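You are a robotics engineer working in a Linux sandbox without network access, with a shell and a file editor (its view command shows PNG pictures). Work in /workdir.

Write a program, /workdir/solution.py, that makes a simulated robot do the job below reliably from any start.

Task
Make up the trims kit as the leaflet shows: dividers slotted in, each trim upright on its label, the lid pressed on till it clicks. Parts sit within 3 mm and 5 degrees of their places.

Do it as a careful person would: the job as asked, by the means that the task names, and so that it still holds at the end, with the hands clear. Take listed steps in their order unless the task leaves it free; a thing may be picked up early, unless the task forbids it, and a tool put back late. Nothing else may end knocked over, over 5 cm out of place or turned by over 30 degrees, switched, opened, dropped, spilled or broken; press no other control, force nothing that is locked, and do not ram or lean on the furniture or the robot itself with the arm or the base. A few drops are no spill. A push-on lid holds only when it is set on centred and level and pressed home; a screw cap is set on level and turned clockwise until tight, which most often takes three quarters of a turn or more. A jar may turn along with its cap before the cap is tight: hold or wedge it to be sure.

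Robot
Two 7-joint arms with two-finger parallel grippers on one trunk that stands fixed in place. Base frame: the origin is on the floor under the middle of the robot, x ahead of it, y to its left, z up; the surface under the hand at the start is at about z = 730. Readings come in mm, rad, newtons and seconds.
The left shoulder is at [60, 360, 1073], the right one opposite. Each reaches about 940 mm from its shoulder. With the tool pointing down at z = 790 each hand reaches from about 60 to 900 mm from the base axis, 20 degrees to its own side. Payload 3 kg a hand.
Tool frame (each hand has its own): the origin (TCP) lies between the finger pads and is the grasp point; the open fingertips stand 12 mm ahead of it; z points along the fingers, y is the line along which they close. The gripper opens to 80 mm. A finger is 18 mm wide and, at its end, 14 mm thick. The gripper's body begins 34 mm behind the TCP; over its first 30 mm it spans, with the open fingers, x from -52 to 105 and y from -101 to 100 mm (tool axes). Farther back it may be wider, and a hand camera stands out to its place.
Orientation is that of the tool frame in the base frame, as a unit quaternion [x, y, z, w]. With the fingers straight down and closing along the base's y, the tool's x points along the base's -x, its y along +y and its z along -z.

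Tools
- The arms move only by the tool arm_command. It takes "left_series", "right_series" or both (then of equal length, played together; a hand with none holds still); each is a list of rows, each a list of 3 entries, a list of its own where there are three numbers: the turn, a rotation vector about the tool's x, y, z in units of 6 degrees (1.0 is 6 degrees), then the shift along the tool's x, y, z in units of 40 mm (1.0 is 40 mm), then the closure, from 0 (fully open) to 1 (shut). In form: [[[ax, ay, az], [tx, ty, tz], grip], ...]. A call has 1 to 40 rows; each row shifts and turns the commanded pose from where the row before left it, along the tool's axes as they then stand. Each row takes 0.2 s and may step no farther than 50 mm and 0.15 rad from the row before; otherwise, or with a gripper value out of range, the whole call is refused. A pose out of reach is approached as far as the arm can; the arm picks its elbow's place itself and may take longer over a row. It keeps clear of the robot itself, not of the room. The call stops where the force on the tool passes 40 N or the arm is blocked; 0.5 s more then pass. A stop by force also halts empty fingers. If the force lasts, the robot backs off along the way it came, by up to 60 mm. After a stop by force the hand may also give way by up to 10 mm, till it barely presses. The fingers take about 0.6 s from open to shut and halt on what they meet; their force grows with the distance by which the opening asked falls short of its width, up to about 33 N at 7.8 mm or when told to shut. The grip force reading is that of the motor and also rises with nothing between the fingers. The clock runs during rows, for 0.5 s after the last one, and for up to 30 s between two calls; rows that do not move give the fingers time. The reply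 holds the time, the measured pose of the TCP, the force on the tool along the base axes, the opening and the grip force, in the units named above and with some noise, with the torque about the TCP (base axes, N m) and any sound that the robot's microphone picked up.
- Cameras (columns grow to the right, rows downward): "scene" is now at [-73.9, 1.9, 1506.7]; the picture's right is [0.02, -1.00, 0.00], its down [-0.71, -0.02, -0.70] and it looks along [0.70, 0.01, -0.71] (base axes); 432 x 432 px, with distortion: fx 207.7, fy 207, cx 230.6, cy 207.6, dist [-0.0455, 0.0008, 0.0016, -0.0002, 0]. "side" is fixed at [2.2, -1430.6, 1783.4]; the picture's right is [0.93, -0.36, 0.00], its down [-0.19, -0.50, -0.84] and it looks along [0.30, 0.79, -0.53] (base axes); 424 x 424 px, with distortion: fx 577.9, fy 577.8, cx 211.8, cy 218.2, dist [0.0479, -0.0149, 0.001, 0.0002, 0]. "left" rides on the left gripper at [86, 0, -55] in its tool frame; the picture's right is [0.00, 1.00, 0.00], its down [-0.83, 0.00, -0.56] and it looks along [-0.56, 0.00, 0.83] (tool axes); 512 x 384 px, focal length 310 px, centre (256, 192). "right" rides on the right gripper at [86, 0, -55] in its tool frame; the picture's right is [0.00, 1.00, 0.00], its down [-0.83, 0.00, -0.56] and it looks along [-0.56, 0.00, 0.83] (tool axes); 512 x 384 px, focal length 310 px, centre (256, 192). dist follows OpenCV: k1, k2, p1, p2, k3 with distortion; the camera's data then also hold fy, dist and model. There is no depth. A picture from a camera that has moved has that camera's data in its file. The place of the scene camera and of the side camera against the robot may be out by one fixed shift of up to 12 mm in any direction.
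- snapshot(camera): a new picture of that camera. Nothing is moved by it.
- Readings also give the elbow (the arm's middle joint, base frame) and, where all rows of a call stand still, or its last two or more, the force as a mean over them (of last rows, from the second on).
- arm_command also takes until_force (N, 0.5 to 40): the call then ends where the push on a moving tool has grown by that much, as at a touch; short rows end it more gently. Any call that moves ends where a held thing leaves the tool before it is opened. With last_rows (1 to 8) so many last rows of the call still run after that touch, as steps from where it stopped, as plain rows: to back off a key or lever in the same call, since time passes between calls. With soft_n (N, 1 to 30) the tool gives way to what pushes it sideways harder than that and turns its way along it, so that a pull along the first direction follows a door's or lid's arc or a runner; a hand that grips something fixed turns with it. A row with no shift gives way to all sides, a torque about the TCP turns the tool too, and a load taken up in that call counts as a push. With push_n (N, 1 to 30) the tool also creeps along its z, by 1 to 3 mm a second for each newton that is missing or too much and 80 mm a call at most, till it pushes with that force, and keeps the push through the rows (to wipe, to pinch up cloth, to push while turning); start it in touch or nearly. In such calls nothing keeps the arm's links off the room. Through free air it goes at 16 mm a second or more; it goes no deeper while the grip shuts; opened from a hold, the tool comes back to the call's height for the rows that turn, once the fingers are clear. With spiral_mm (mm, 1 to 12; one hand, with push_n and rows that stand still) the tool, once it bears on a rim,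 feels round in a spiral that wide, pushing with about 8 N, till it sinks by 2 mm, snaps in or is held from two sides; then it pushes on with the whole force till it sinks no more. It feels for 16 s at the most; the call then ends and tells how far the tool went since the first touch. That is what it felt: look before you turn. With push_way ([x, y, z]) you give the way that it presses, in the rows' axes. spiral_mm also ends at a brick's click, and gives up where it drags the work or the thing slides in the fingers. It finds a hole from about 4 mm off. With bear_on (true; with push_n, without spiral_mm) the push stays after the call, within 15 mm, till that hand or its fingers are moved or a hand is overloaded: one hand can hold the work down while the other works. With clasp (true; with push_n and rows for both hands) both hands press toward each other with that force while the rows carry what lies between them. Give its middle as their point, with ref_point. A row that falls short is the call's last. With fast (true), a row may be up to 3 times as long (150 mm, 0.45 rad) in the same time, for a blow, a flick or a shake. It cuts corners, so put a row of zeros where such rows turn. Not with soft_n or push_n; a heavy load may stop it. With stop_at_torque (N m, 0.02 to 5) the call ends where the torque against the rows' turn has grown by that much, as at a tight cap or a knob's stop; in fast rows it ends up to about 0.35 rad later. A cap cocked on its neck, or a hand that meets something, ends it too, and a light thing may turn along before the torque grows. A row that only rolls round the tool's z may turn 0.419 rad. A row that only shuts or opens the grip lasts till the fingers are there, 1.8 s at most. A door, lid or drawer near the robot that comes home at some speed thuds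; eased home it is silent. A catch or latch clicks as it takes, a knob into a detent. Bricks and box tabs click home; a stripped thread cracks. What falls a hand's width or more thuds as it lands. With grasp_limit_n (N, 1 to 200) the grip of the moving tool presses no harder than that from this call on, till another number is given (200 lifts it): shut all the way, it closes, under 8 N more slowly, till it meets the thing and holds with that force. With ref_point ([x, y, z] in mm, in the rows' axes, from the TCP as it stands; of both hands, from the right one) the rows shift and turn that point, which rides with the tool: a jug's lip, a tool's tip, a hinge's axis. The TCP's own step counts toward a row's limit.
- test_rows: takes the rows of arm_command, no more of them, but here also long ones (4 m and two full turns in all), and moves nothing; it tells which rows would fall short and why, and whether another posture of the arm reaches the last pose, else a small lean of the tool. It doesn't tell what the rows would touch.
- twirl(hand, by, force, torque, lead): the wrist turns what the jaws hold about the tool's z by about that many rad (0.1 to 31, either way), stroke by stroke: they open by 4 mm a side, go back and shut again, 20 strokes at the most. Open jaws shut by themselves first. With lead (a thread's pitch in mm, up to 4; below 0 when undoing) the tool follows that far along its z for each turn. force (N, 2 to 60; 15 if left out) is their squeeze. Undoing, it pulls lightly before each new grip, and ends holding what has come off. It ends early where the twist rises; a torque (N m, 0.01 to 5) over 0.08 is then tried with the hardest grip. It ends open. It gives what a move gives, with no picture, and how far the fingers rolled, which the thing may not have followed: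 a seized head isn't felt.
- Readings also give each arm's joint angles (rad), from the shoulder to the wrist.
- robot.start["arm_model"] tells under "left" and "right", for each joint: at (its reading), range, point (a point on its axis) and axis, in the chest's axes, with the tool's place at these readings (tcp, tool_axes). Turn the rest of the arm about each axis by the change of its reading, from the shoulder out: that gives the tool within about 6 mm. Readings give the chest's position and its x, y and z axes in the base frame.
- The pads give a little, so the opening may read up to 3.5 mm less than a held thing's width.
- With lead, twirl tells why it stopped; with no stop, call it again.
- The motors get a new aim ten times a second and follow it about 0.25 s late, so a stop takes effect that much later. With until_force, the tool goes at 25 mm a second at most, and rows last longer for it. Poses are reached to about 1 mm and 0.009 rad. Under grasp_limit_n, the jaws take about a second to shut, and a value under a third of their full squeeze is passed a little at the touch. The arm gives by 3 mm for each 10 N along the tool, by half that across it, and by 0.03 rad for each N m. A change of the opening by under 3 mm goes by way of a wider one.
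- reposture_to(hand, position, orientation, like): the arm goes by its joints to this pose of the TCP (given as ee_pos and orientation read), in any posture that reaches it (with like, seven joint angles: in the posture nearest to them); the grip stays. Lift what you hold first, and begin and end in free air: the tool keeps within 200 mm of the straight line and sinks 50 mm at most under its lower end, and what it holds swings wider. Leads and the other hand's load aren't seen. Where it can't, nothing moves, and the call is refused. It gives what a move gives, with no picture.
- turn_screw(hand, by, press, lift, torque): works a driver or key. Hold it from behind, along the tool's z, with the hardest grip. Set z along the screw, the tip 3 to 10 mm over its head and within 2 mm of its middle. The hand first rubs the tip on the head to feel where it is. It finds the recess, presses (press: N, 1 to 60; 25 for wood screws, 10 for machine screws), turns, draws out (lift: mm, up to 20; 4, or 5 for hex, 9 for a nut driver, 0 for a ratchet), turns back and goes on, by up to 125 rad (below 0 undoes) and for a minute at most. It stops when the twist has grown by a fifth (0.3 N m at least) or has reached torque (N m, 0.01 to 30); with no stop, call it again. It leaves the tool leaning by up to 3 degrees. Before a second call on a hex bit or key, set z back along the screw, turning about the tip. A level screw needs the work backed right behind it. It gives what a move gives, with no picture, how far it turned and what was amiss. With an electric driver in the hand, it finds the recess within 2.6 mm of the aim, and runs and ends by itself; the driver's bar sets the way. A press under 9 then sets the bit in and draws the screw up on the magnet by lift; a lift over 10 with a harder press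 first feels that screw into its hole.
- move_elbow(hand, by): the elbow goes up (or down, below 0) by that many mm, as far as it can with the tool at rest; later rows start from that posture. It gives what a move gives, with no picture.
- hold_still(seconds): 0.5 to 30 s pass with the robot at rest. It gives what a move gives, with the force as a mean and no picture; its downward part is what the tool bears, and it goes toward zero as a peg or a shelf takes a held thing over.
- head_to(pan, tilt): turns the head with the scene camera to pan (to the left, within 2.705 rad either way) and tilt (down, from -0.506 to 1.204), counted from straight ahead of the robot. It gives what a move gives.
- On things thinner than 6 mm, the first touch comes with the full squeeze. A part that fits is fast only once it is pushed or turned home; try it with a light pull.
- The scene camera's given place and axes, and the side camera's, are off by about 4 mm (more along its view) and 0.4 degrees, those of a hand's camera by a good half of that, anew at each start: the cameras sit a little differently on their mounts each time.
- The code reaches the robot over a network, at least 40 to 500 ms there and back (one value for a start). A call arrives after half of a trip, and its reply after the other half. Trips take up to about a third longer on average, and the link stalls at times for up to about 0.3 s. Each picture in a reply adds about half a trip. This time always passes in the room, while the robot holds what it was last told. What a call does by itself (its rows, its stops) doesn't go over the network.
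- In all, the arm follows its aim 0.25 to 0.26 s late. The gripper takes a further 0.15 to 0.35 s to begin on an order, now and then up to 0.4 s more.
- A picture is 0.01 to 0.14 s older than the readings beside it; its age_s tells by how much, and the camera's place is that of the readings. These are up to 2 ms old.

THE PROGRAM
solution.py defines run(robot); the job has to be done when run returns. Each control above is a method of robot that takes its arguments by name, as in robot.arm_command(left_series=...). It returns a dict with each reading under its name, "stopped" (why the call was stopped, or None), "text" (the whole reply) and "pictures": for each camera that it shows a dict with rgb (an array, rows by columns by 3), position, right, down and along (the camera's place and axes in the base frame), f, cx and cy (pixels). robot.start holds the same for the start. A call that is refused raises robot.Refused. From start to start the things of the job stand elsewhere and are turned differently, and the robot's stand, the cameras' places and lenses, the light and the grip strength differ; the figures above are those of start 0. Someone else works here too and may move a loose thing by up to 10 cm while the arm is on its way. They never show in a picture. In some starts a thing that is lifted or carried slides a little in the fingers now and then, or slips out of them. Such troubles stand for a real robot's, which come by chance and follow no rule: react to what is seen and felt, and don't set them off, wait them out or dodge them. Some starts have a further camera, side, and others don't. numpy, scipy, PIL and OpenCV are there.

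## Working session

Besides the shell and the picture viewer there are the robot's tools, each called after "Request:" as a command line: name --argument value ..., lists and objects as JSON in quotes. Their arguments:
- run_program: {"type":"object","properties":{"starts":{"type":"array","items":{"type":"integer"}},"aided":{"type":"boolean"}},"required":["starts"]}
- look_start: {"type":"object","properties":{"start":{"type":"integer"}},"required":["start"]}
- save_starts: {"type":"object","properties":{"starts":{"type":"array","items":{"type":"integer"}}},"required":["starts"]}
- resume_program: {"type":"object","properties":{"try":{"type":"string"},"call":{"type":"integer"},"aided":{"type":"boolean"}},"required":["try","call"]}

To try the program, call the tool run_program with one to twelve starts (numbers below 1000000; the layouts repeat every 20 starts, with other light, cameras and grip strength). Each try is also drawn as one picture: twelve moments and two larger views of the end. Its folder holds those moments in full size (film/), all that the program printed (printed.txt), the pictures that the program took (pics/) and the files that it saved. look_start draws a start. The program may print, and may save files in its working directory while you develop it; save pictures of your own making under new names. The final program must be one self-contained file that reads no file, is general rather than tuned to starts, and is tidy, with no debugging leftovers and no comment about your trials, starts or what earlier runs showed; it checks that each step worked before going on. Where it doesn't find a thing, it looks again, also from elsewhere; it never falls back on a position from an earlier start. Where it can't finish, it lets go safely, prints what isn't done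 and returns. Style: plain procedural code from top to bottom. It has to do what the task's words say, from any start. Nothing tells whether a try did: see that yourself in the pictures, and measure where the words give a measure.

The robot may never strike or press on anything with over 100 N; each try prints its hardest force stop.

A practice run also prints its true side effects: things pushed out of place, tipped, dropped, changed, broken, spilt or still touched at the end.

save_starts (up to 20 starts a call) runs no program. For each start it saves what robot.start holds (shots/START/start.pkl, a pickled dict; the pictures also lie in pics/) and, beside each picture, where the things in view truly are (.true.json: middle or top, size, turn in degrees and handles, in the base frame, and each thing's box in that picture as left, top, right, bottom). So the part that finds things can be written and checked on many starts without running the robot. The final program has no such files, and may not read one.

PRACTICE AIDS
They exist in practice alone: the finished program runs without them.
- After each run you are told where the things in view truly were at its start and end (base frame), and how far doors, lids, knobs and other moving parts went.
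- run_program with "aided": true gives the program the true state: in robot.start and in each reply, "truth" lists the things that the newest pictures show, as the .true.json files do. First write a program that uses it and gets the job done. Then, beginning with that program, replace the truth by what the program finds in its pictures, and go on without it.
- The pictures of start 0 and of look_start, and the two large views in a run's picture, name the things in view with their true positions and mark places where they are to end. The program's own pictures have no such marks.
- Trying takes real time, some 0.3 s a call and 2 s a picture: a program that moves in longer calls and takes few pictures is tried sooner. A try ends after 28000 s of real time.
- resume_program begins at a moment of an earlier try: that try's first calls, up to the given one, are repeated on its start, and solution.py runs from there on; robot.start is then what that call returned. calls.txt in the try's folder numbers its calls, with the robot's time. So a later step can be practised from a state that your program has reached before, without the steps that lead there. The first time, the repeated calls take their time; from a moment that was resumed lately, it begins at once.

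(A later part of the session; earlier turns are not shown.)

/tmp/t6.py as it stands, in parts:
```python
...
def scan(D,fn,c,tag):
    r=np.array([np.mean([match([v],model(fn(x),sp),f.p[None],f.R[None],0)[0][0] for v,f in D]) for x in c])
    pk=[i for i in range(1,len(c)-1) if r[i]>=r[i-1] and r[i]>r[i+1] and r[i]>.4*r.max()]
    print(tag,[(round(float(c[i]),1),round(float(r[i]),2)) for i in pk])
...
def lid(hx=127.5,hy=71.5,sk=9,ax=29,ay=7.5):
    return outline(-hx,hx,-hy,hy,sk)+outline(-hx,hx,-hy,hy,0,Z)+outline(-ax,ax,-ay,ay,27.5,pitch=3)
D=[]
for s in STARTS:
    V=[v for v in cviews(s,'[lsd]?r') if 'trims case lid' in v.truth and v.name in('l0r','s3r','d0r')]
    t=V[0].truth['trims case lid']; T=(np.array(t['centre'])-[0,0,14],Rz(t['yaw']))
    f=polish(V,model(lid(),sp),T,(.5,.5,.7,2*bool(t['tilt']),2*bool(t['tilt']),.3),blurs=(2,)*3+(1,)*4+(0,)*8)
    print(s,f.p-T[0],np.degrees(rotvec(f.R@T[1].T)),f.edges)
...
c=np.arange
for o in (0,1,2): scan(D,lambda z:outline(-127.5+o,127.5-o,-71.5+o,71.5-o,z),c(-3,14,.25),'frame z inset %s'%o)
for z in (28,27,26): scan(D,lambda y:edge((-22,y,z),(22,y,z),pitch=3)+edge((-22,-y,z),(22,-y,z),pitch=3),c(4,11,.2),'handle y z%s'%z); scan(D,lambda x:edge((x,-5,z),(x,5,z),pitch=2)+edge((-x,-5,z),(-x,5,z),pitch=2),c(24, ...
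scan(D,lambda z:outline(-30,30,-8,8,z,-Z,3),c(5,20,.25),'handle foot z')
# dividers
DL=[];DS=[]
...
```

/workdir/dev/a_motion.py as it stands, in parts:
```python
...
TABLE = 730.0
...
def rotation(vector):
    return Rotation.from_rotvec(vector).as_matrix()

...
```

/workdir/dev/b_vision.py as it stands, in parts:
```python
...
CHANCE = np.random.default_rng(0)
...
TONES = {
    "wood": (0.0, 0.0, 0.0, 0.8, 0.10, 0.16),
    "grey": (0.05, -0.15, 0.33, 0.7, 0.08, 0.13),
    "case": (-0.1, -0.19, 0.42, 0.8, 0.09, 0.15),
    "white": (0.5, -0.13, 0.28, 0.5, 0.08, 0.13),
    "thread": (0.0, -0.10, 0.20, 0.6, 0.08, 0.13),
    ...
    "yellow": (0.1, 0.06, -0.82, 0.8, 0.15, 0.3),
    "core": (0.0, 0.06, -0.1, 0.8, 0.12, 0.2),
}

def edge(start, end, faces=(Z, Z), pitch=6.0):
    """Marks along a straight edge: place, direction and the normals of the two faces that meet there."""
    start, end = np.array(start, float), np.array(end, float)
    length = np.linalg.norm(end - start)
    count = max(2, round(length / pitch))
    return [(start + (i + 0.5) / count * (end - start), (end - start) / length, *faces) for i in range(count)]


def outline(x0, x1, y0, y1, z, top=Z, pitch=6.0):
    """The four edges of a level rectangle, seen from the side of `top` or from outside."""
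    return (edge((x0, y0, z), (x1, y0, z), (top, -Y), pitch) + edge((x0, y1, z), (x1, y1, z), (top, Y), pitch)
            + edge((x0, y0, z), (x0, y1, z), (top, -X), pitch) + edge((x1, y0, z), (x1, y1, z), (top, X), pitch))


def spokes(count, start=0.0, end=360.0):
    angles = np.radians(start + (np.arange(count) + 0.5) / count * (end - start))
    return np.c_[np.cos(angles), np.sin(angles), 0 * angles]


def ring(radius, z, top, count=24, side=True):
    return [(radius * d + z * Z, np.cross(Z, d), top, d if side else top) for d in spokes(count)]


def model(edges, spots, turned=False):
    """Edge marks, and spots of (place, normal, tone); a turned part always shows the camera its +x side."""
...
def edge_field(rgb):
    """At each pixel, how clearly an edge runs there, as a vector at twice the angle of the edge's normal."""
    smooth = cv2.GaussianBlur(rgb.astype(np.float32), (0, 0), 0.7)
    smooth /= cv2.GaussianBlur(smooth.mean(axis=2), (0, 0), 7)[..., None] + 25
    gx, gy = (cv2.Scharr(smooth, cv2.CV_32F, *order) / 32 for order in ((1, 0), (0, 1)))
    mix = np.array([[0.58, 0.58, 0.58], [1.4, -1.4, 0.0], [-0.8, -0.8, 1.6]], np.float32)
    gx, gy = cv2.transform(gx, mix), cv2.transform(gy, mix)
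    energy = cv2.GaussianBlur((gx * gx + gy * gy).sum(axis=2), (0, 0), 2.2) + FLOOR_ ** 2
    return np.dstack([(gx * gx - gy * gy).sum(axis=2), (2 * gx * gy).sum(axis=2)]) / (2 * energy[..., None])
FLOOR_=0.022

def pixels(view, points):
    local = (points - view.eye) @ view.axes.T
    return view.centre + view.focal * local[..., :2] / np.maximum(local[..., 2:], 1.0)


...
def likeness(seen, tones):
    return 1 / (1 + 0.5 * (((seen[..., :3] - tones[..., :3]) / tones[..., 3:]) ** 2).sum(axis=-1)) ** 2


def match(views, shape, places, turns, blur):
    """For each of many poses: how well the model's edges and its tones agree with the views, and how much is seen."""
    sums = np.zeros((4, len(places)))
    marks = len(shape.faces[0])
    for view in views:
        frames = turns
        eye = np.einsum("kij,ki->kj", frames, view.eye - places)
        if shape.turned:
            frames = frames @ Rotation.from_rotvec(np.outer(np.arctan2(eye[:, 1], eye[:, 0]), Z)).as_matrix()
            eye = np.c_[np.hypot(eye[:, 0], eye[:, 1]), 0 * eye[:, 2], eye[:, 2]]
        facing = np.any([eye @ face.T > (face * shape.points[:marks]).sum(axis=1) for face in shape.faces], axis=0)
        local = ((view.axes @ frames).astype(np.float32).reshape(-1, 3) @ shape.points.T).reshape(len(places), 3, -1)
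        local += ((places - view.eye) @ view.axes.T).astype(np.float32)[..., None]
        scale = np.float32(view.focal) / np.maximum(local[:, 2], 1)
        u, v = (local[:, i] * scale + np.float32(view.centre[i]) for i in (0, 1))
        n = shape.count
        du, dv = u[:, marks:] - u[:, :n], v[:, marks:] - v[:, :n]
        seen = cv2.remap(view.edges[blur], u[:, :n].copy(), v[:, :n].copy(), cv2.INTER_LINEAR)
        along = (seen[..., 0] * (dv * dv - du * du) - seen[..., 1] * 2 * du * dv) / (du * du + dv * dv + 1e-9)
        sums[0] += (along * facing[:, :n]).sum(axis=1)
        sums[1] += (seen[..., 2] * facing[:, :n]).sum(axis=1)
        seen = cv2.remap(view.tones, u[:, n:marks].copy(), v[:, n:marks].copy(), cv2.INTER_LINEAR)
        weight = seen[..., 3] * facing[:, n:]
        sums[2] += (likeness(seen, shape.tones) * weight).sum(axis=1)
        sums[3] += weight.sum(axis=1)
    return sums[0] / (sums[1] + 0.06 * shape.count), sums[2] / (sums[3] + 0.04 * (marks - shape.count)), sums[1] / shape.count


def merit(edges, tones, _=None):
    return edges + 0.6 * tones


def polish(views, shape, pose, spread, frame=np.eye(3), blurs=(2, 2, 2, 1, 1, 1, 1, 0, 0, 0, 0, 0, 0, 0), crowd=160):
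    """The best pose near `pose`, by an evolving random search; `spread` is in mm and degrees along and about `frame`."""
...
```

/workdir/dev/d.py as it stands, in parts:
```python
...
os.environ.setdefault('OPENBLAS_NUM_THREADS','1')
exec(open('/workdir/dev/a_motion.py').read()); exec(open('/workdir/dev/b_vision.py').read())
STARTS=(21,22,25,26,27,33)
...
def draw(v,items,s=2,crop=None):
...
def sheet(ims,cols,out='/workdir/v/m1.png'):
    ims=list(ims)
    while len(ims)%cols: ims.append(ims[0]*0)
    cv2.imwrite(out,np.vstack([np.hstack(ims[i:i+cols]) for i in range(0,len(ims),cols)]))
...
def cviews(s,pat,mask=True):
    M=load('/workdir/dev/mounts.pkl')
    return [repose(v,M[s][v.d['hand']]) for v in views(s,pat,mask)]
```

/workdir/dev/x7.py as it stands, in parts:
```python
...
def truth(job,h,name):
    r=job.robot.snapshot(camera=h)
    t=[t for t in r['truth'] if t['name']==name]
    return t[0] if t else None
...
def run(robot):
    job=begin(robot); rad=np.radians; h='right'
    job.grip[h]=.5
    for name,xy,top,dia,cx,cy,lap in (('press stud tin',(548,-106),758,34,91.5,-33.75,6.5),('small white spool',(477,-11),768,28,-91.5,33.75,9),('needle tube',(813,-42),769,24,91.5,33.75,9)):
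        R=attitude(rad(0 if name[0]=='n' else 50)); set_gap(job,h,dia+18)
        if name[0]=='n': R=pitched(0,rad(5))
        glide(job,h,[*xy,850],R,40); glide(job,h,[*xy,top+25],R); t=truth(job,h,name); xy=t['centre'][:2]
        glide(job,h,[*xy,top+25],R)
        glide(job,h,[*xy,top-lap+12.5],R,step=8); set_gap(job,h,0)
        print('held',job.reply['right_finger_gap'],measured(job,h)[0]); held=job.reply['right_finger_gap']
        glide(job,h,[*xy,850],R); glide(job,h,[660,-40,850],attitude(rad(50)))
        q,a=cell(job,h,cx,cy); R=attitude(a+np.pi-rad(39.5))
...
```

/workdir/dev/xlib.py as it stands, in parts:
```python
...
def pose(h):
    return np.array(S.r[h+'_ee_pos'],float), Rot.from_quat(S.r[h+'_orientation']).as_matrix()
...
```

View /workdir/runs/002_start0/leaf0.png

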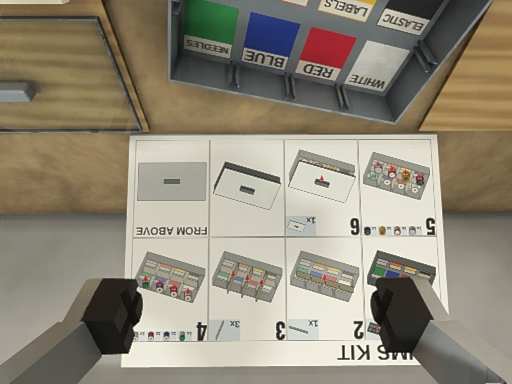

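```bash
cd /workdir && python3 - <<'EOF'
s=open('/tmp/t6.py').read()
s=s[:s.index('# dividers')].replace("for s in STARTS:","for s in (21,25,26,27):").replace("(.5,.5,.7,2*bool(t['tilt']),2*bool(t['tilt']),.3)","(.3,.3,0,0,0,.2)").replace("sk=9","sk=7.5").replace("27.5,pitch","26.5,pitch").replace("(28,27,26)","(28,27,26,25)")
s+='''
for y in (7,7.5,8): scan(D,lambda z:edge((-22,y,z),(22,y,z),pitch=3)+edge((-22,-y,z),(22,-y,z),pitch=3),c(20,32,.2),'handle z y%s'%y)
ims=[draw(v,[(model(lid(),sp),f.p,f.R)],4,(f.p+[0,0,20],400)) for v,f in D[:6]]+[draw(v,[(model(lid(),sp),f.p,f.R)],4,(f.p+f.R@[127,-71,4],400)) for v,f in D[:6]]
sheet(ims[:4]+ims[6:10],4)
'''
open('/tmp/t7.py','w').write(s)
EOF
python3 /tmp/t7.py
```

```text
21 [-0.37 -0.01  0.  ] [0.  0.  0.1] 0.6840117218127741
25 [0.11 0.83 0.  ] [ 0.    0.   -0.11] 0.6591968119306322
26 [ 0.21 -0.5   0.  ] [0.   0.   0.35] 0.7774577692791936
27 [0.24 0.66 0.  ] [0.   0.   0.02] 0.6107591137204443
frame z inset 0 [(0.0, 0.56), (6.5, 0.72)]
frame z inset 1 [(1.5, 0.49), (6.5, 0.55), (9.2, 0.52)]
frame z inset 2 [(2.0, 0.5), (8.0, 0.53), (9.2, 0.53)]
handle y z28 [(7.6, 0.75)]
handle x [(29.2, 0.71)]
handle y z27 [(7.6, 0.83)]
handle x [(29.4, 0.75)]
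handle y z26 [(7.4, 0.71)]
handle x [(29.6, 0.75)]
handle y z25 [(7.0, 0.52)]
handle x [(29.8, 0.7)]
handle foot z [(6.2, 0.29), (13.2, 0.59)]
handle z y7 [(26.8, 0.74)]
handle z y7.5 [(27.0, 0.83)]
handle z y8 [(27.2, 0.75)]
```

View /workdir/v/m1.png

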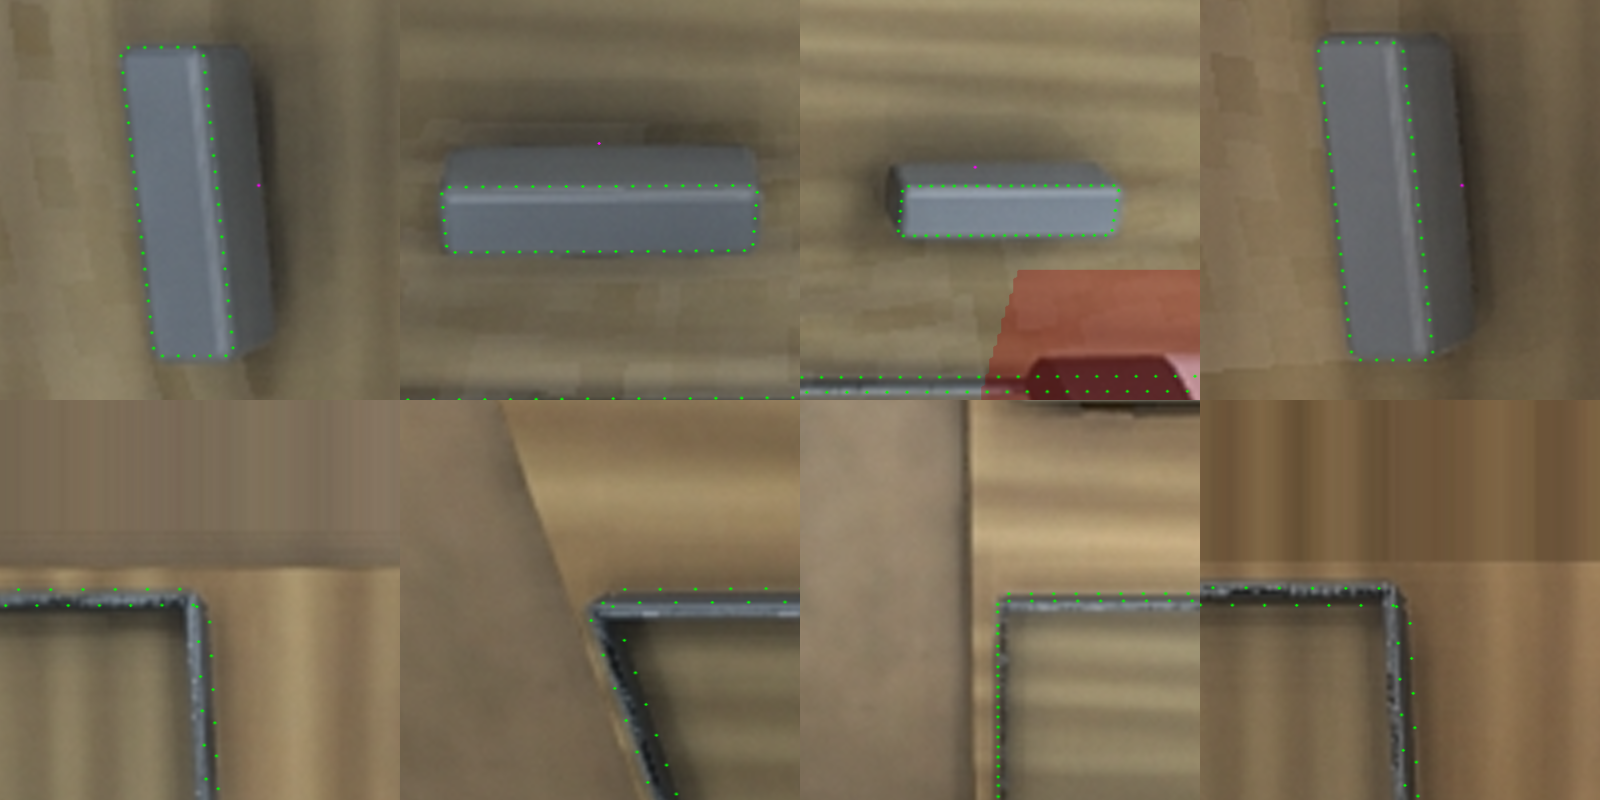

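```bash
cd /workdir && python3 - <<'EOF'
s=open('dev/b_vision.py').read()
s=s.replace('''    "wood": (0.0, 0.0, 0.0, 0.8, 0.10, 0.16),
''','''    "wood": (0.0, 0.0, 0.0, 0.8, 0.10, 0.16),
    "board": (0.1, 0.03, -0.12, 0.8, 0.07, 0.11),
''').replace('''    "core": (0.0, 0.06, -0.1, 0.8, 0.12, 0.2),
''','').replace("FLOOR_ ** 2","0.022 ** 2").replace("FLOOR_=0.022\n","\n")
s=s.replace('''    for view in views:
        frames = turns
''','''    for view in views:
        frames = turns
''')
open('dev/b_vision.py','w').write(s)
EOF
cat > dev/c_models.py <<'EOF'


BOARD = TABLE + 8
CASE_FLOOR, DIVIDER_TOP, RIM = TABLE + 6, TABLE + 46, TABLE + 52
CELL_X, CELL_Y = (-91.7, -30.5, 30.5, 91.7), 33.8
SLOTS = (-61.0, 0.0, 61.0)
# In the leaflet's order: the trim, its make, its colour, and the column and row of its label.
KIT = [("needle tube", "tube", "green", 3, 1), ("blue spool", "spool", "blue", 2, 1),
       ("red spool", "spool", "red", 1, 1), ("white spool", "spool", "thread", 0, 1),
       ("press stud tin", "tin", "grey", 3, -1), ("orange button pot", "pot", "orange", 2, -1),
       ("size label roll", "roll", "yellow", 1, -1), ("elastic roll", "roll", "black", 0, -1)]
SPARES = [("pink spool", "spool", "pink"), ("purple button pot", "pot", "purple")]
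# Radius, height, radius of the body, height of the cap, radius of the top face, circles drawn on that face.
MAKES = {"spool": (14, 38, 13.3, 2, 14, (3.5,)), "tube": (12, 39, 11.2, 9.5, 11.9, ()),
         "pot": (17, 36, 16.2, 6.2, 16.9, (10.9,)), "roll": (17, 30, 17, 0, 17, (5.9, 8.1)),
         "tin": (17, 28, 16.7, 8.9, 16.1, ())}


def new_thing(name, half, shape, rests, **more):
    """`rests` lists how it can lie: the tilt about its y axis in degrees and the height of its middle."""
    facts = dict(p=None, R=None, supports=(TABLE, BOARD), yaw_range=180.0, seeds=6000, home=False, two_ended=False)
    return SimpleNamespace(name=name, half=np.array(half, float), shape=shape, rests=rests, **{**facts, **more})


def trim_thing(name, make, colour):
    radius, height, body, cap, face, circles = MAKES[make]
    top = height / 2
    two_ended = make in ("spool", "roll")
    side_tone = {"tube": "thread", "pot": "grey", "tin": None}.get(make, colour)
    edges, spots = [], []
    for d in spokes(2, -160, 160):
        edges += edge(body * d - (top - 2) * Z, body * d + (top - cap - 1) * Z, (X, X), 3)
    for end in (1, -1):
        full = end > 0 or two_ended
        edges += ring(face if full else body, end * top, end * Z, 28)
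        edges += [mark for circle in circles if full for mark in ring(circle, end * top, end * Z, 10, False)]
        tone = "white" if make == "spool" else colour if full else "grey"
        spots += [((max(circles, default=0) + face) / 2 * d + end * top * Z, end * Z, tone) for d in spokes(10)]
    if make in ("tube", "pot"):
        edges += [(radius * d + (top - cap) * Z, np.cross(Z, d), d, d) for d in spokes(10, -80, 80)]
        spots += [(radius * d + (top - cap / 2) * Z, d, colour) for d in spokes(4, -70, 70)]
    if side_tone:
        spots += [(body * d + z * Z, d, side_tone) for d in spokes(4, -70, 70) for z in np.linspace(5 - top, top - cap - 4, 3)]
    rests = [(0, top), (90, radius)] + ([] if two_ended else [(180, top)])
    return new_thing(name, (radius, radius, top), model(edges, spots, turned=True), rests, seeds=2500, two_ended=two_ended)


def case_shape(dividers):
    """The case as it looks with that many dividers in."""
    edges = outline(-125, 125, -69, 69, 26) + outline(-122.1, 122.1, -66.1, 66.1, 26)
    edges += outline(-125, 125, -69, 69, -26, -Z, 12)
    spots = [(mark[0], Z, "case") for mark in outline(-123.5, 123.5, -67.5, 67.5, 26, pitch=25)]
    for _, _, colour, column, row in KIT:
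        x, y = (column - 1.5) * 61.05, row * 33.85
        edges += outline(x - 24.9, x + 24.9, y - 25.65, y + 25.65, -19.6, pitch=16 if dividers else 8)
        spots += [((x + a, y + b, -19.6), Z, "white" if colour == "thread" else colour) for a in (-15, 15) for b in (-17, 0)]
    lines = [((-118, 0), (118, 0))] + [((x, -62), (x, 62)) for x in SLOTS]
    for start, end in lines[:dividers if dividers == 4 else min(dividers, 1)]:
        across = 1.6 * (Y if start[1] == 0 else X)
        edges += [mark for side in (1, -1) for mark in edge((*start, 20) + side * across, (*end, 20) + side * across, pitch=9)]
        spots += [(mark[0], Z, "cream") for mark in edge((*start, 20), (*end, 20), pitch=20)]
    return model(edges, spots)


def divider_thing(name, half_length, notches):
    edges = [mark for y in (1.6, -1.6) for mark in edge((4 - half_length, y, 20), (half_length - 4, y, 20))]
    for side in (1, -1):
        edges += edge((4 - half_length, side * 1.5, -19.6), (half_length - 4, side * 1.5, -19.6), (side * Y, side * Y), 12)
        edges += edge((side * (half_length - 1), -1.2, 19.6), (side * (half_length - 1), 1.2, 19.6), pitch=0.6)
        edges += [mark for y in (1, -1) for mark in
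                  edge((side * half_length, y * 1.5, -14), (side * half_length, y * 1.5, 16), (y * Y, side * X), 4)]
        edges += [mark for x in notches for mark in edge((x + side * 3.4, -1.2, 20), (x + side * 3.4, 1.2, 20), pitch=0.8)]
    spots = [(mark[0], Z, "cream") for mark in edge((3 - half_length, 0, 20), (half_length - 3, 0, 20), pitch=8)]
    return new_thing(name, (half_length, 1.5, 20), model(edges, spots), [(0, 20)], supports=(BOARD,), seeds=20000)


def lid_thing():
    edges = outline(-127.5, 127.5, -71.5, 71.5, -7.2, pitch=8) + outline(-127.5, 127.5, -71.5, 71.5, -14, -Z, 8)
    edges += [(p, way, -out, -out) for p, way, _, out in outline(-125.5, 125.5, -69.5, 69.5, -14, pitch=8)]
    edges += outline(-29.4, 29.4, -7.55, 7.55, 13, pitch=2.5) + outline(-30, 30, -8, 8, -1, -Z, 3)
    edges += [mark for x in (1, -1) for y in (1, -1) for mark in edge((x * 29.5, y * 7.6, 0), (x * 29.5, y * 7.6, 12), (x * X, y * Y), 4)]
    spots = [((x, y, 14), Z, "case") for x in np.linspace(-26, 26, 7) for y in (-4, 4)]
    return new_thing("lid", (127.5, 71.5, 14), model(edges, spots), [(0, 14)], seeds=8000)


def board_thing():
    spots = [((x, y, 4), Z, "board") for x in (-130, -45, 45, 130) for y in (-120, -40, 40, 120)]
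    shape = model(outline(-145, 145, -135, 135, 4, pitch=8), spots)
    return new_thing("board", (145, 135, 4), shape, [(0, 4)], supports=(TABLE,), yaw_range=6.0, seeds=10000)


def leaflet_thing():
    corners = [(-40, -210, 150), (-40, -210, -150), (-40, 210, -150), (-40, 210, 150)]
    edges = [mark for a, b in zip(corners, corners[1:]) for mark in edge(a, b, (-X, -X), 8)]
    spots = [((-40, y, z), -X, "white") for y in np.linspace(-200, 200, 12) for z in (-142, -120, -60, 0)]
    return new_thing("leaflet", (40, 210, 150), model(edges, spots), [(28, 114)], supports=(TABLE,), yaw_range=6.0)


def depth_into(thing, points):
    """How far the points lie outside the thing, in mm; below zero inside it."""
    local = np.abs((points - thing.p) @ thing.R)
    if thing.shape.turned:
        beyond = np.stack([np.hypot(local[..., 0], local[..., 1]), local[..., 2]], axis=-1) - thing.half[1:]
    else:
        beyond = local - thing.half
    return np.linalg.norm(beyond.clip(0), axis=-1) + beyond.max(axis=-1).clip(None, 0)


def showing(views, thing, p):
    """The views whose frame the thing at p reaches into."""
    return [view for view in views if (np.abs(pixels(view, p) - view.centre)
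            < view.centre + view.focal * thing.half.max() / np.linalg.norm(p - view.eye)).all()]


def tilt_of(R):
    return np.degrees(np.arccos(np.clip(R[2, 2], -1, 1)))


def rest_on(views, thing, fit, tilt, height):
    """The fit again, with the thing held to that tilt and its middle to that height."""
    heading = fit.R[:, 2] if tilt % 180 else fit.R[:, 0]
    R = rotation(Z * np.arctan2(heading[1], heading[0])) @ rotation(Y * np.radians(tilt))
    ray = fit.p - min((view.eye for view in views), key=lambda eye: np.linalg.norm(fit.p - eye))
    turn = 0 if thing.shape.turned and tilt != 90 else 40 / thing.half.max()
    return polish(views, thing.shape, (fit.p + ray * (height - fit.p[2]) / ray[2], R), (1, 1, 0, 0, 0, turn),
                  blurs=(1, 1, 1, 0, 0, 0, 0, 0), crowd=80)


def refit(views, thing, pose, loose=3.0):
    """The thing's pose near the given one; it is taken to rest flat unless the pictures say otherwise."""
    turn = min(8.0, 35 * loose / thing.half.max())
    if len(thing.supports) == 1:
        return polish(views, thing.shape, pose, (loose, loose, 0, 0, 0, turn), crowd=120)
    tip = turn if thing.shape.turned else 1.5
    fit = polish(views, thing.shape, pose, (loose, loose, loose, tip, tip, 0 if thing.shape.turned else turn), pose[1],
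                 blurs=(2,) * 4 + (1,) * 5 + (0,) * 9)
    if thing.two_ended and fit.R[2, 2] < 0:
        fit.R = fit.R @ rotation(np.pi * X)
    flat = [rest_on(views, thing, fit, tilt, support + height) for tilt, height in thing.rests for support in thing.supports
            if abs(tilt_of(fit.R) - tilt) < 14 and abs(support + height - fit.p[2]) < 9]
    return max([fit] + flat, key=lambda one: one.merit + (0 if one is fit else 0.08))


def guesses(view, thing, others):
    """Poses that put some spot of the thing onto a pixel of its tone."""
    shape, tones = thing.shape, view.tones[1::2, 1::2].reshape(-1, 4)
    rows, columns = np.mgrid[1:view.tones.shape[0]:2, 1:view.tones.shape[1]:2].reshape(2, -1)
    spots = CHANCE.integers(len(shape.tones), size=len(tones))
    fitting = likeness(tones, shape.tones[spots]) * tones[:, 3] > np.maximum(0.35, likeness(tones, np.array(TONES["wood"])))
    rays = np.c_[(np.c_[columns, rows][fitting] - view.centre) / view.focal, np.ones(fitting.sum())] @ view.axes
    ground = view.eye + rays * (TABLE + 22 - view.eye[2]) / np.minimum(rays[:, 2:], -1e-3)
    wanted = (ground[:, 0] > 250) & (np.hypot(ground[:, 0], ground[:, 1]) < 1150)
    for other in others:
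        wanted &= depth_into(other, ground) > (14 if other.half[2] > 22 else 2)
    if wanted.sum() < 4:
        return np.zeros((0, 3)), np.zeros((0, 3, 3))
    pick = CHANCE.choice(np.flatnonzero(wanted), min(thing.seeds, 150 * wanted.sum()))
    rests = thing.rests + ([thing.rests[0], (22, thing.rests[0][1])] if shape.turned else [])
    tilts, heights = np.array(rests, float)[CHANCE.integers(len(rests), size=len(pick))].T
    yaws = CHANCE.uniform(-thing.yaw_range, thing.yaw_range, len(pick))
    turns = Rotation.from_euler("yz", np.c_[tilts, yaws], degrees=True).as_matrix()
    arms = turns @ shape.points[shape.count + spots[fitting][pick], :, None]
    levels = CHANCE.choice(thing.supports, len(pick)) + heights + arms[:, 2, 0]
    return view.eye + rays[pick] * ((levels - view.eye[2]) / rays[pick, 2])[:, None] - arms[..., 0], turns


def apart(thing, pose, other_pose):
    """Whether two poses of a thing are too far from each other to be the same find."""
    return (np.abs((other_pose[0] - pose[0]) @ pose[1]) > 0.7 * thing.half + 6).any()


def search(views, thing, others, leads=10):
    """Where the thing may be in these views, away from the other things; the likeliest place first."""
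    found = []
    for view in views:
        places, turns = guesses(view, thing, others)
        for first in range(0, len(places), 2500):
            some = slice(first, first + 2500)
            edges, tones, share = match([view], thing.shape, places[some], turns[some], 2 + (thing.half[1] > 60))
            worth = (merit(edges, tones) * np.minimum(1, share / 0.25))
            found += [(worth[i], places[some][i], turns[some][i]) for i in np.argsort(-worth)[:150]]
    starts = []
    for _, p, R in sorted(found, key=lambda lead: -lead[0]):
        if len(starts) < leads and sum(not apart(thing, start, (p, R)) for start in starts) < 4 and showing(views, thing, p):
            starts.append((p, R))
    turn = min(15.0, 200 / thing.half.max())
    spread = (4, 4, 3, turn, turn, 0) if thing.shape.turned else (6, 6, 0, 0, 0, turn)
    rough = [polish(showing(views, thing, p), thing.shape, (p, R), spread, R if thing.shape.turned else np.eye(3),
                    blurs=(3, 3, 2, 2, 2, 1, 1, 1), crowd=64) for p, R in starts]
    fits = []
    for lead in sorted(rough, key=lambda one: -one.merit):
        if len(fits) < max(2, leads // 5) and all(apart(thing, (fit.p, fit.R), (lead.p, lead.R)) for fit in fits):
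            fits.append(refit(showing(views, thing, lead.p) or views, thing, (lead.p, lead.R), 2.0))
    return sorted(fits, key=lambda one: -one.merit)
EOF
sed -i "s#exec(open('/workdir/dev/b_vision.py').read())#exec(open('/workdir/dev/b_vision.py').read()); exec(open('/workdir/dev/c_models.py').read())#" dev/d.py
cat > /tmp/t8.py <<'EOF'
exec(open('/workdir/dev/d.py').read())
NAME={'case':'trims case','lid':'trims case lid','leaflet':'trims kit leaflet','board':'trims kit parts board'}
for s in [int(a) for a in sys.argv[1:]]:
    V=cviews(s,'s?[rl]'); TT={(t['name'],tuple(t['centre'])):t for v in cviews(s,'[sl]?[rl]') for t in v.d['truth']}
    things=[new_thing('case',(125,69,26),case_shape(0),[(0,26)],supports=(TABLE,),seeds=2500),leaflet_thing(),lid_thing(),divider_thing('long divider',121,SLOTS),divider_thing('short divider',65,()),board_thing()]
    things+=[trim_thing(*k[:3]) for k in KIT+SPARES]
    known=[]; print('== start',s)
    for th in things:
        t0=time.time(); fits=search(V,th,[k for k in known if k.name!='board' and th.name!='board'],20 if th.name in('short divider','board') else 10)
        out=[]
        for f in fits:
            c=[t for t in TT.values() if NAME.get(th.name,th.name) in t['name'] and (th.name!='case' or 'lid' not in t['name'])]
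            t=min(c,key=lambda t:np.linalg.norm(f.p-t['centre'])) if c else None
            out.append('%s %d/%s e%.2f t%.2f s%.2f'%(np.round(f.p-t['centre']).astype(int) if t else '-',tilt_of(f.R),t and t['tilt'],f.edges,f.tones,f.share))
        print('%-12s %.1fs'%(th.name[:12],time.time()-t0),' | '.join(out))
        if fits and not th.shape.turned: th.p,th.R=fits[0].p,fits[0].R; known.append(th)
EOF
python3 /tmp/t8.py 21 25 > /tmp/o1 & python3 /tmp/t8.py 22 26 > /tmp/o2; wait; cat /tmp/o1 /tmp/o2
```

```text
== start 21
case         4.3s [0 0 0] 0/0 e0.76 t0.67 s2.21 | [67  1  0] 0/0 e0.39 t0.18 s2.13
leaflet      2.0s - 28/None e1.12 t0.87 s0.73 | - 28/None e0.80 t0.68 s0.59
lid          7.4s [0 1 0] 0/0 e0.64 t0.84 s1.32 | [-74 255  -8] 0/0 e0.07 t0.67 s1.79
long divider 5.2s [0 0 0] 0/0 e0.64 t0.74 s2.19 | [34 -5  0] 0/0 e0.36 t0.46 s1.86
short divide 3.7s [0 0 0] 0/0 e0.67 t0.77 s2.05 | [-63  -9   0] 0/0 e0.64 t0.73 s1.97 | [1 2 0] 0/0 e0.61 t0.72 s2.07 | [0 1 0] 0/0 e0.52 t0.82 s2.38
board        3.4s [0 1 0] 0/0 e0.89 t0.79 s2.17 | [ 0  0 -6] 0/0 e0.93 t0.49 s2.15 | [-148    0   -6] 0/0 e0.53 t0.53 s2.19 | [-289   26   -6] 0/0 e0.36 t0.41 s0.93
needle tube  1.2s [0 0 0] 0/0 e0.80 t0.63 s1.65 | [-124  238    8] 179/0 e0.61 t0.28 s2.04
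blue spool   1.3s [  22 -300    0] 0/0 e0.92 t0.42 s1.51 | [0 1 3] 2/0 e0.78 t0.50 s1.51
red spool    1.4s [-423 -230    5] 0/90 e0.92 t0.41 s1.51 | [-291   66   15] 1/90 e0.67 t0.36 s2.10
white spool  1.2s [0 0 0] 0/0 e0.92 t0.76 s1.51 | [-22 301   3] 2/0 e0.78 t0.45 s1.51
press stud t 1.0s [1 0 0] 180/0 e0.76 t0.61 s1.50 | [142 304  13] 176/0 e0.65 t0.29 s1.88
orange butto 1.4s [0 3 3] 4/0 e0.66 t0.49 s2.00 | [ 39 244 -11] 177/0 e0.76 t0.21 s1.74
size label r 1.1s [0 1 0] 0/0 e0.87 t0.65 s1.57 | [11 27  2] 89/0 e0.24 t0.47 s1.40
elastic roll 1.4s [0 2 2] 1/0 e0.88 t0.61 s1.39 | [-279  316  -36] 89/0 e0.75 t0.49 s0.60
pink spool   1.3s [-132 -295   -8] 0/0 e0.92 t0.41 s1.51 | [0 1 2] 1/0 e0.67 t0.56 s2.09
purple butto 1.5s [-1  2  2] 1/0 e0.74 t0.51 s2.30 | [   9 -158    3] 4/0 e0.67 t0.16 s2.00
== start 25
case         4.0s [0 0 0] 0/0 e0.74 t0.61 s2.10 | [-444  -35    0] 0/0 e0.33 t0.22 s0.42
leaflet      2.1s [ 13  -1 -19] 28/0 e1.05 t0.86 s0.59 | [ 10 213 -19] 28/0 e0.67 t0.42 s0.61
lid          8.0s [0 1 0] 0/0 e0.73 t0.82 s0.81 | [-49 261  -8] 0/0 e0.19 t0.82 s1.35
long divider 3.5s [0 0 0] 0/0 e0.71 t0.61 s1.62 | [   1 -122    0] 0/0 e0.44 t0.53 s1.12
short divide 2.6s [0 0 0] 0/0 e0.62 t0.79 s1.64 | [0 0 0] 0/0 e0.58 t0.76 s1.28 | [-63  -8   0] 0/0 e0.62 t0.65 s1.45 | [0 0 0] 0/0 e0.52 t0.71 s1.76
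board        4.3s [ -2 631  -6] 0/0 e0.89 t0.78 s2.09 | [ 0  0 -6] 0/0 e0.90 t0.52 s1.63 | [139 632  -6] 0/0 e0.54 t0.62 s1.25 | [-146    1   -6] 0/0 e0.36 t0.31 s1.65
needle tube  1.3s [220  68  47] 172/0 e0.94 t0.50 s0.83 | [ 0 -1  0] 0/0 e0.75 t0.55 s2.48
blue spool   1.2s [ 0  1 -1] 4/0 e0.90 t0.56 s1.18 | [  70 -253   -8] 0/0 e0.98 t0.34 s0.99
red spool    1.3s [185 112  10] 2/0 e0.87 t0.40 s1.83 | [0 0 0] 0/0 e0.67 t0.54 s1.51
white spool  1.3s [ 1 -1  0] 0/0 e0.98 t0.76 s0.99 | [-193  306   11] 1/0 e0.88 t0.43 s1.83
press stud t 1.3s [-2  1  2] 179/0 e0.86 t0.69 s1.94 | [ -16 -359   14] 155/0 e0.61 t0.42 s1.88
orange butto 1.3s [ 189 -187   -8] 178/19 e0.88 t0.20 s1.49 | [-2 -1  0] 16/19 e0.64 t0.35 s2.11
size label r 0.7s [-3  1  2] 0/0 e0.99 t0.60 s1.59
elastic roll 1.1s [ 0 -1  1] 0/0 e1.06 t0.58 s1.40 | [-533   65   -5] 80/0 e0.55 t0.71 s0.39
pink spool   1.4s [-1  1  3] 3/0 e0.84 t0.78 s1.75 | [ 192 -306   -8] 0/0 e0.98 t0.32 s0.99
purple butto 1.4s [-2  1  3] 0/0 e0.83 t0.46 s2.00 | [  97 -438  -12] 178/0 e0.88 t0.20 s1.49
== start 22
case         4.4s [0 0 0] 0/0 e0.70 t0.64 s2.13 | [-114  -45    0] 0/0 e0.35 t0.16 s2.07
leaflet      2.0s [ 13   0 -19] 28/0 e1.13 t0.89 s0.65 | [ 10 212 -19] 28/0 e0.61 t0.47 s0.74
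lid          6.1s [-4  1  4] 3/3 e0.57 t0.84 s0.72 | [-280 1325  -35] 11/3 e0.32 t0.66 s0.54
long divider 4.1s [0 0 0] 0/0 e0.70 t0.61 s1.71 | [34  4  0] 0/0 e0.47 t0.42 s1.66
short divide 3.3s [ 0 -1  0] 0/0 e0.77 t0.62 s1.70 | [0 0 0] 0/0 e0.61 t0.72 s1.75 | [0 1 0] 0/0 e0.57 t0.73 s1.47 | [-33 -62   0] 0/0 e0.59 t0.60 s1.48
board        4.1s [  0 630  -6] 0/0 e0.89 t0.72 s2.45 | [ 0  0 -6] 0/0 e0.88 t0.64 s1.85 | [171  -7  -6] 0/0 e0.51 t0.48 s1.05 | [-134  631   -6] 0/0 e0.38 t0.62 s2.15
needle tube  1.5s [264  63  16] 179/88 e0.46 t0.56 s1.67 | [207 160  11] 173/88 e0.54 t0.28 s1.50
blue spool   1.2s [ 4  1 -3] 5/0 e1.00 t0.69 s0.76 | [-238  -11    0] 0/0 e0.84 t0.57 s1.37
red spool    1.3s [ 60 211   8] 0/0 e0.84 t0.58 s1.37 | [256 147   8] 0/0 e0.91 t0.44 s1.51
white spool  1.3s [0 0 0] 0/0 e0.91 t0.82 s1.51 | [-196   65    0] 0/0 e0.84 t0.57 s1.37
press stud t 1.2s [0 0 0] 0/0 e0.65 t0.73 s1.23 | [195 343   8] 180/0 e0.61 t0.30 s2.02
orange butto 1.6s [0 1 0] 0/0 e0.65 t0.46 s1.30 | [-57  38   0] 0/0 e0.75 t0.17 s2.12
size label r 1.1s [0 0 0] 0/0 e0.84 t0.67 s1.73
elastic roll 1.1s [316 628  10] 89/0 e0.82 t0.80 s0.70 | [1 1 0] 0/0 e0.97 t0.50 s1.39
pink spool   1.2s [0 1 0] 0/0 e0.84 t0.76 s1.37 | [196 -63   0] 0/0 e0.91 t0.44 s1.51
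purple butto 1.3s [0 1 0] 0/0 e0.75 t0.48 s2.12 | [-230 -175  -14] 178/0 e0.83 t0.16 s1.47
== start 26
case         4.3s [0 0 0] 0/0 e0.78 t0.67 s1.23 | [-180   31    0] 0/0 e0.53 t0.34 s0.35
leaflet      2.0s [ 10   1 -19] 28/0 e0.73 t0.81 s0.88 | [  5 210 -19] 28/0 e0.48 t0.49 s1.08
lid          7.0s [0 0 0] 0/0 e0.71 t0.90 s1.22 | [-200 1219   -7] 9/0 e0.47 t0.62 s0.36
long divider 4.9s [1 0 0] 0/0 e0.72 t0.62 s1.32 | [94 -7  0] 0/0 e0.44 t0.33 s1.89
short divide 3.7s [0 0 0] 0/0 e0.63 t0.69 s1.86 | [ 0 -1  0] 0/0 e0.68 t0.57 s2.11 | [ 0 -1  0] 0/0 e0.65 t0.52 s2.30 | [  0 -55   0] 0/0 e0.47 t0.38 s2.03
board        3.8s [ 0  0 -6] 0/0 e1.08 t0.63 s2.01 | [-3  0  0] 0/0 e0.80 t0.74 s2.14 | [-111    1    0] 0/0 e0.51 t0.63 s2.26 | [-116    0   -6] 0/0 e0.48 t0.60 s2.05
needle tube  1.1s [-65  97  60] 168/0 e0.92 t0.60 s0.71 | [-1  0  0] 0/0 e0.54 t0.59 s1.67
blue spool   1.1s [-1 -1  7] 9/0 e0.83 t0.88 s0.61 | [176 297   0] 0/0 e0.74 t0.39 s2.24
red spool    1.1s [-180 -298    4] 10/0 e0.84 t0.88 s0.61 | [-3  0  0] 0/0 e0.74 t0.50 s2.24
white spool  1.1s [ -32 -102    8] 0/0 e0.97 t0.81 s0.73 | [-3  1  0] 0/0 e0.81 t0.70 s1.14
press stud t 1.0s [-340   15  -32] 13/0 e0.67 t0.49 s1.18 | [-114  223    9] 177/0 e0.70 t0.40 s1.55
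orange butto 1.2s [-2  1  1] 17/19 e0.65 t0.52 s2.53 | [-310 -255  -35] 175/19 e0.57 t0.26 s1.12
size label r 0.6s [-3  0  0] 0/0 e0.79 t0.52 s0.99 | [  8 -31 -34] 63/0 e0.40 t0.06 s0.70
elastic roll 1.1s [ 90 431  36] 89/19 e0.75 t0.78 s0.56 | [-3  1 -1] 19/19 e0.91 t0.40 s1.39
pink spool   1.3s [-159 -137   -4] 7/0 e0.83 t0.88 s0.61 | [-3  1  0] 0/0 e0.69 t0.50 s2.03
purple butto 1.3s [-230 -209  -49] 174/0 e0.96 t0.45 s0.64 | [-3  0  0] 0/0 e0.70 t0.40 s1.73
```

```bash
cd /workdir && cat > /tmp/t9.py <<'EOF'
exec(open('/workdir/dev/d.py').read())
S={}
N0=np.array([-.14,.31])
for s in STARTS:
    for v in cviews(s,'[stc]?[rl]'):
        for k in KIT+SPARES:
            t=[t for n,t in v.truth.items() if k[0] in n]
            if not t or t[0]['tilt']: continue
            th=trim_thing(*k[:3]); c=np.array(t[0]['centre'][:2]+[t[0]['foot_top_z'][0]+th.half[2]])
            if not showing([v],th,c) or np.linalg.norm(c-v.eye)>480: continue
            f=polish([v],th.shape,(c,np.eye(3)),(1.5,1.5,0,0,0,0),blurs=(2,1,1,0,0),crowd=48)
            if f.share<.5 or f.edges<.5: continue
            sh=th.shape; eye=v.eye-f.p; R=rotation(Z*np.arctan2(eye[1],eye[0])); n=len(sh.faces[0])
            P=sh.points[sh.count:n]; fac=(((R.T@eye)-P)*sh.faces[0][sh.count:]).sum(1)/np.linalg.norm(eye)
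            uv=pixels(v,f.p+P@R.T).astype(np.float32); T=cv2.remap(v.tones,uv[None,:,0].copy(),uv[None,:,1].copy(),1)[0]
            for tn,x,fa,nz in zip(sh.tones,T,fac,sh.faces[0][sh.count:,2]):
                if fa>.15 and x[3]>.9:
                    name=[a for a,b in TONES.items() if np.allclose(b,tn)][0]; S.setdefault((k[0][:12],name,'top' if nz else 'side'),[]).append(x[:3])
for k,x in S.items():
    x=np.array(x); c=x[:,1:]-N0; m=np.median(c,0); u=m/np.linalg.norm(m); r=c@u; t=c@[-u[1],u[0]]
    q=lambda a:np.round(np.percentile(a,[5,50,95]),2)
    print('%-34s'%' '.join(k),len(x),'L',q(x[:,0]),'c',np.round(m,2),'rad',q(r),'tan',q(t)[[0,2]])
EOF
python3 /tmp/t9.py
```

```text
press stud t grey top              227 L [-0.39  0.02  0.83] c [ 0.01 -0.01] rad [-0.07  0.01  0.09] tan [-0.02  0.03]
needle tube green top              217 L [-0.57 -0.23  0.09] c [-0.82 -0.11] rad [0.54 0.83 0.99] tan [-0.03  0.05]
needle tube green side             87 L [-1.03 -0.72 -0.44] c [-0.46 -0.33] rad [0.43 0.58 0.79] tan [-0.33  0.19]
needle tube thread side            264 L [-0.69 -0.23  0.17] c [ 0.05 -0.18] rad [0.06 0.18 0.3 ] tan [-0.08  0.04]
size label r yellow top            144 L [-0.3   0.08  0.32] c [ 0.18 -1.16] rad [1.12 1.17 1.25] tan [-0.03  0.02]
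size label r yellow side           149 L [-0.97 -0.46 -0.11] c [ 0.24 -1.22] rad [0.9  1.24 1.56] tan [-0.04  0.05]
blue spool white top               116 L [0.   0.55 0.78] c [ 0.01 -0.04] rad [0.01 0.04 0.1 ] tan [-0.01  0.01]
blue spool blue side               125 L [-1.26 -0.73 -0.14] c [-0.01  0.41] rad [0.01 0.41 0.77] tan [-0.09  0.16]
white spool white top              133 L [-0.02  0.48  0.58] c [ 0.02 -0.06] rad [0.04 0.06 0.1 ] tan [-0.01  0.01]
white spool thread side            160 L [-0.61 -0.13  0.27] c [ 0.06 -0.13] rad [0.04 0.14 0.22] tan [-0.01  0.01]
orange butto orange top            70 L [-0.28 -0.    0.19] c [ 0.63 -0.85] rad [0.71 1.06 1.31] tan [-0.14  0.08]
orange butto orange side           18 L [-0.83 -0.48 -0.19] c [ 0.67 -0.96] rad [0.87 1.18 1.39] tan [-0.07  0.04]
orange butto grey side             54 L [-0.87 -0.22  0.03] c [ 0.08 -0.17] rad [0.03 0.19 0.67] tan [-0.01  0.14]
elastic roll black top             159 L [-1.15 -0.7  -0.47] c [0.01 0.02] rad [-0.01  0.02  0.04] tan [-0.03  0.02]
elastic roll black side            186 L [-1.71 -1.28 -0.84] c [ 0.05 -0.04] rad [-0.03  0.07  0.32] tan [-0.14  0.04]
purple butto purple top            143 L [-0.56 -0.08  0.13] c [0.34 0.47] rad [0.44 0.58 0.67] tan [-0.04  0.04]
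purple butto purple side           59 L [-0.77 -0.54 -0.12] c [0.38 0.29] rad [0.35 0.49 0.63] tan [-0.08  0.08]
purple butto grey side             179 L [-0.66 -0.18  0.17] c [ 0.07 -0.1 ] rad [0.01 0.12 0.28] tan [-0.05  0.11]
pink spool white top               147 L [0.3  0.62 0.77] c [ 0.01 -0.04] rad [0.01 0.05 0.08] tan [-0.    0.01]
pink spool pink side               155 L [-0.78 -0.37 -0.01] c [ 0.58 -0.17] rad [0.34 0.61 0.72] tan [-0.15  0.1 ]
red spool white top                144 L [0.35 0.62 0.81] c [ 0.01 -0.04] rad [-0.01  0.05  0.07] tan [-0.03  0.01]
red spool red side                 165 L [-1.08 -0.74 -0.14] c [ 0.84 -0.51] rad [0.36 0.97 1.4 ] tan [-0.09  0.21]
```

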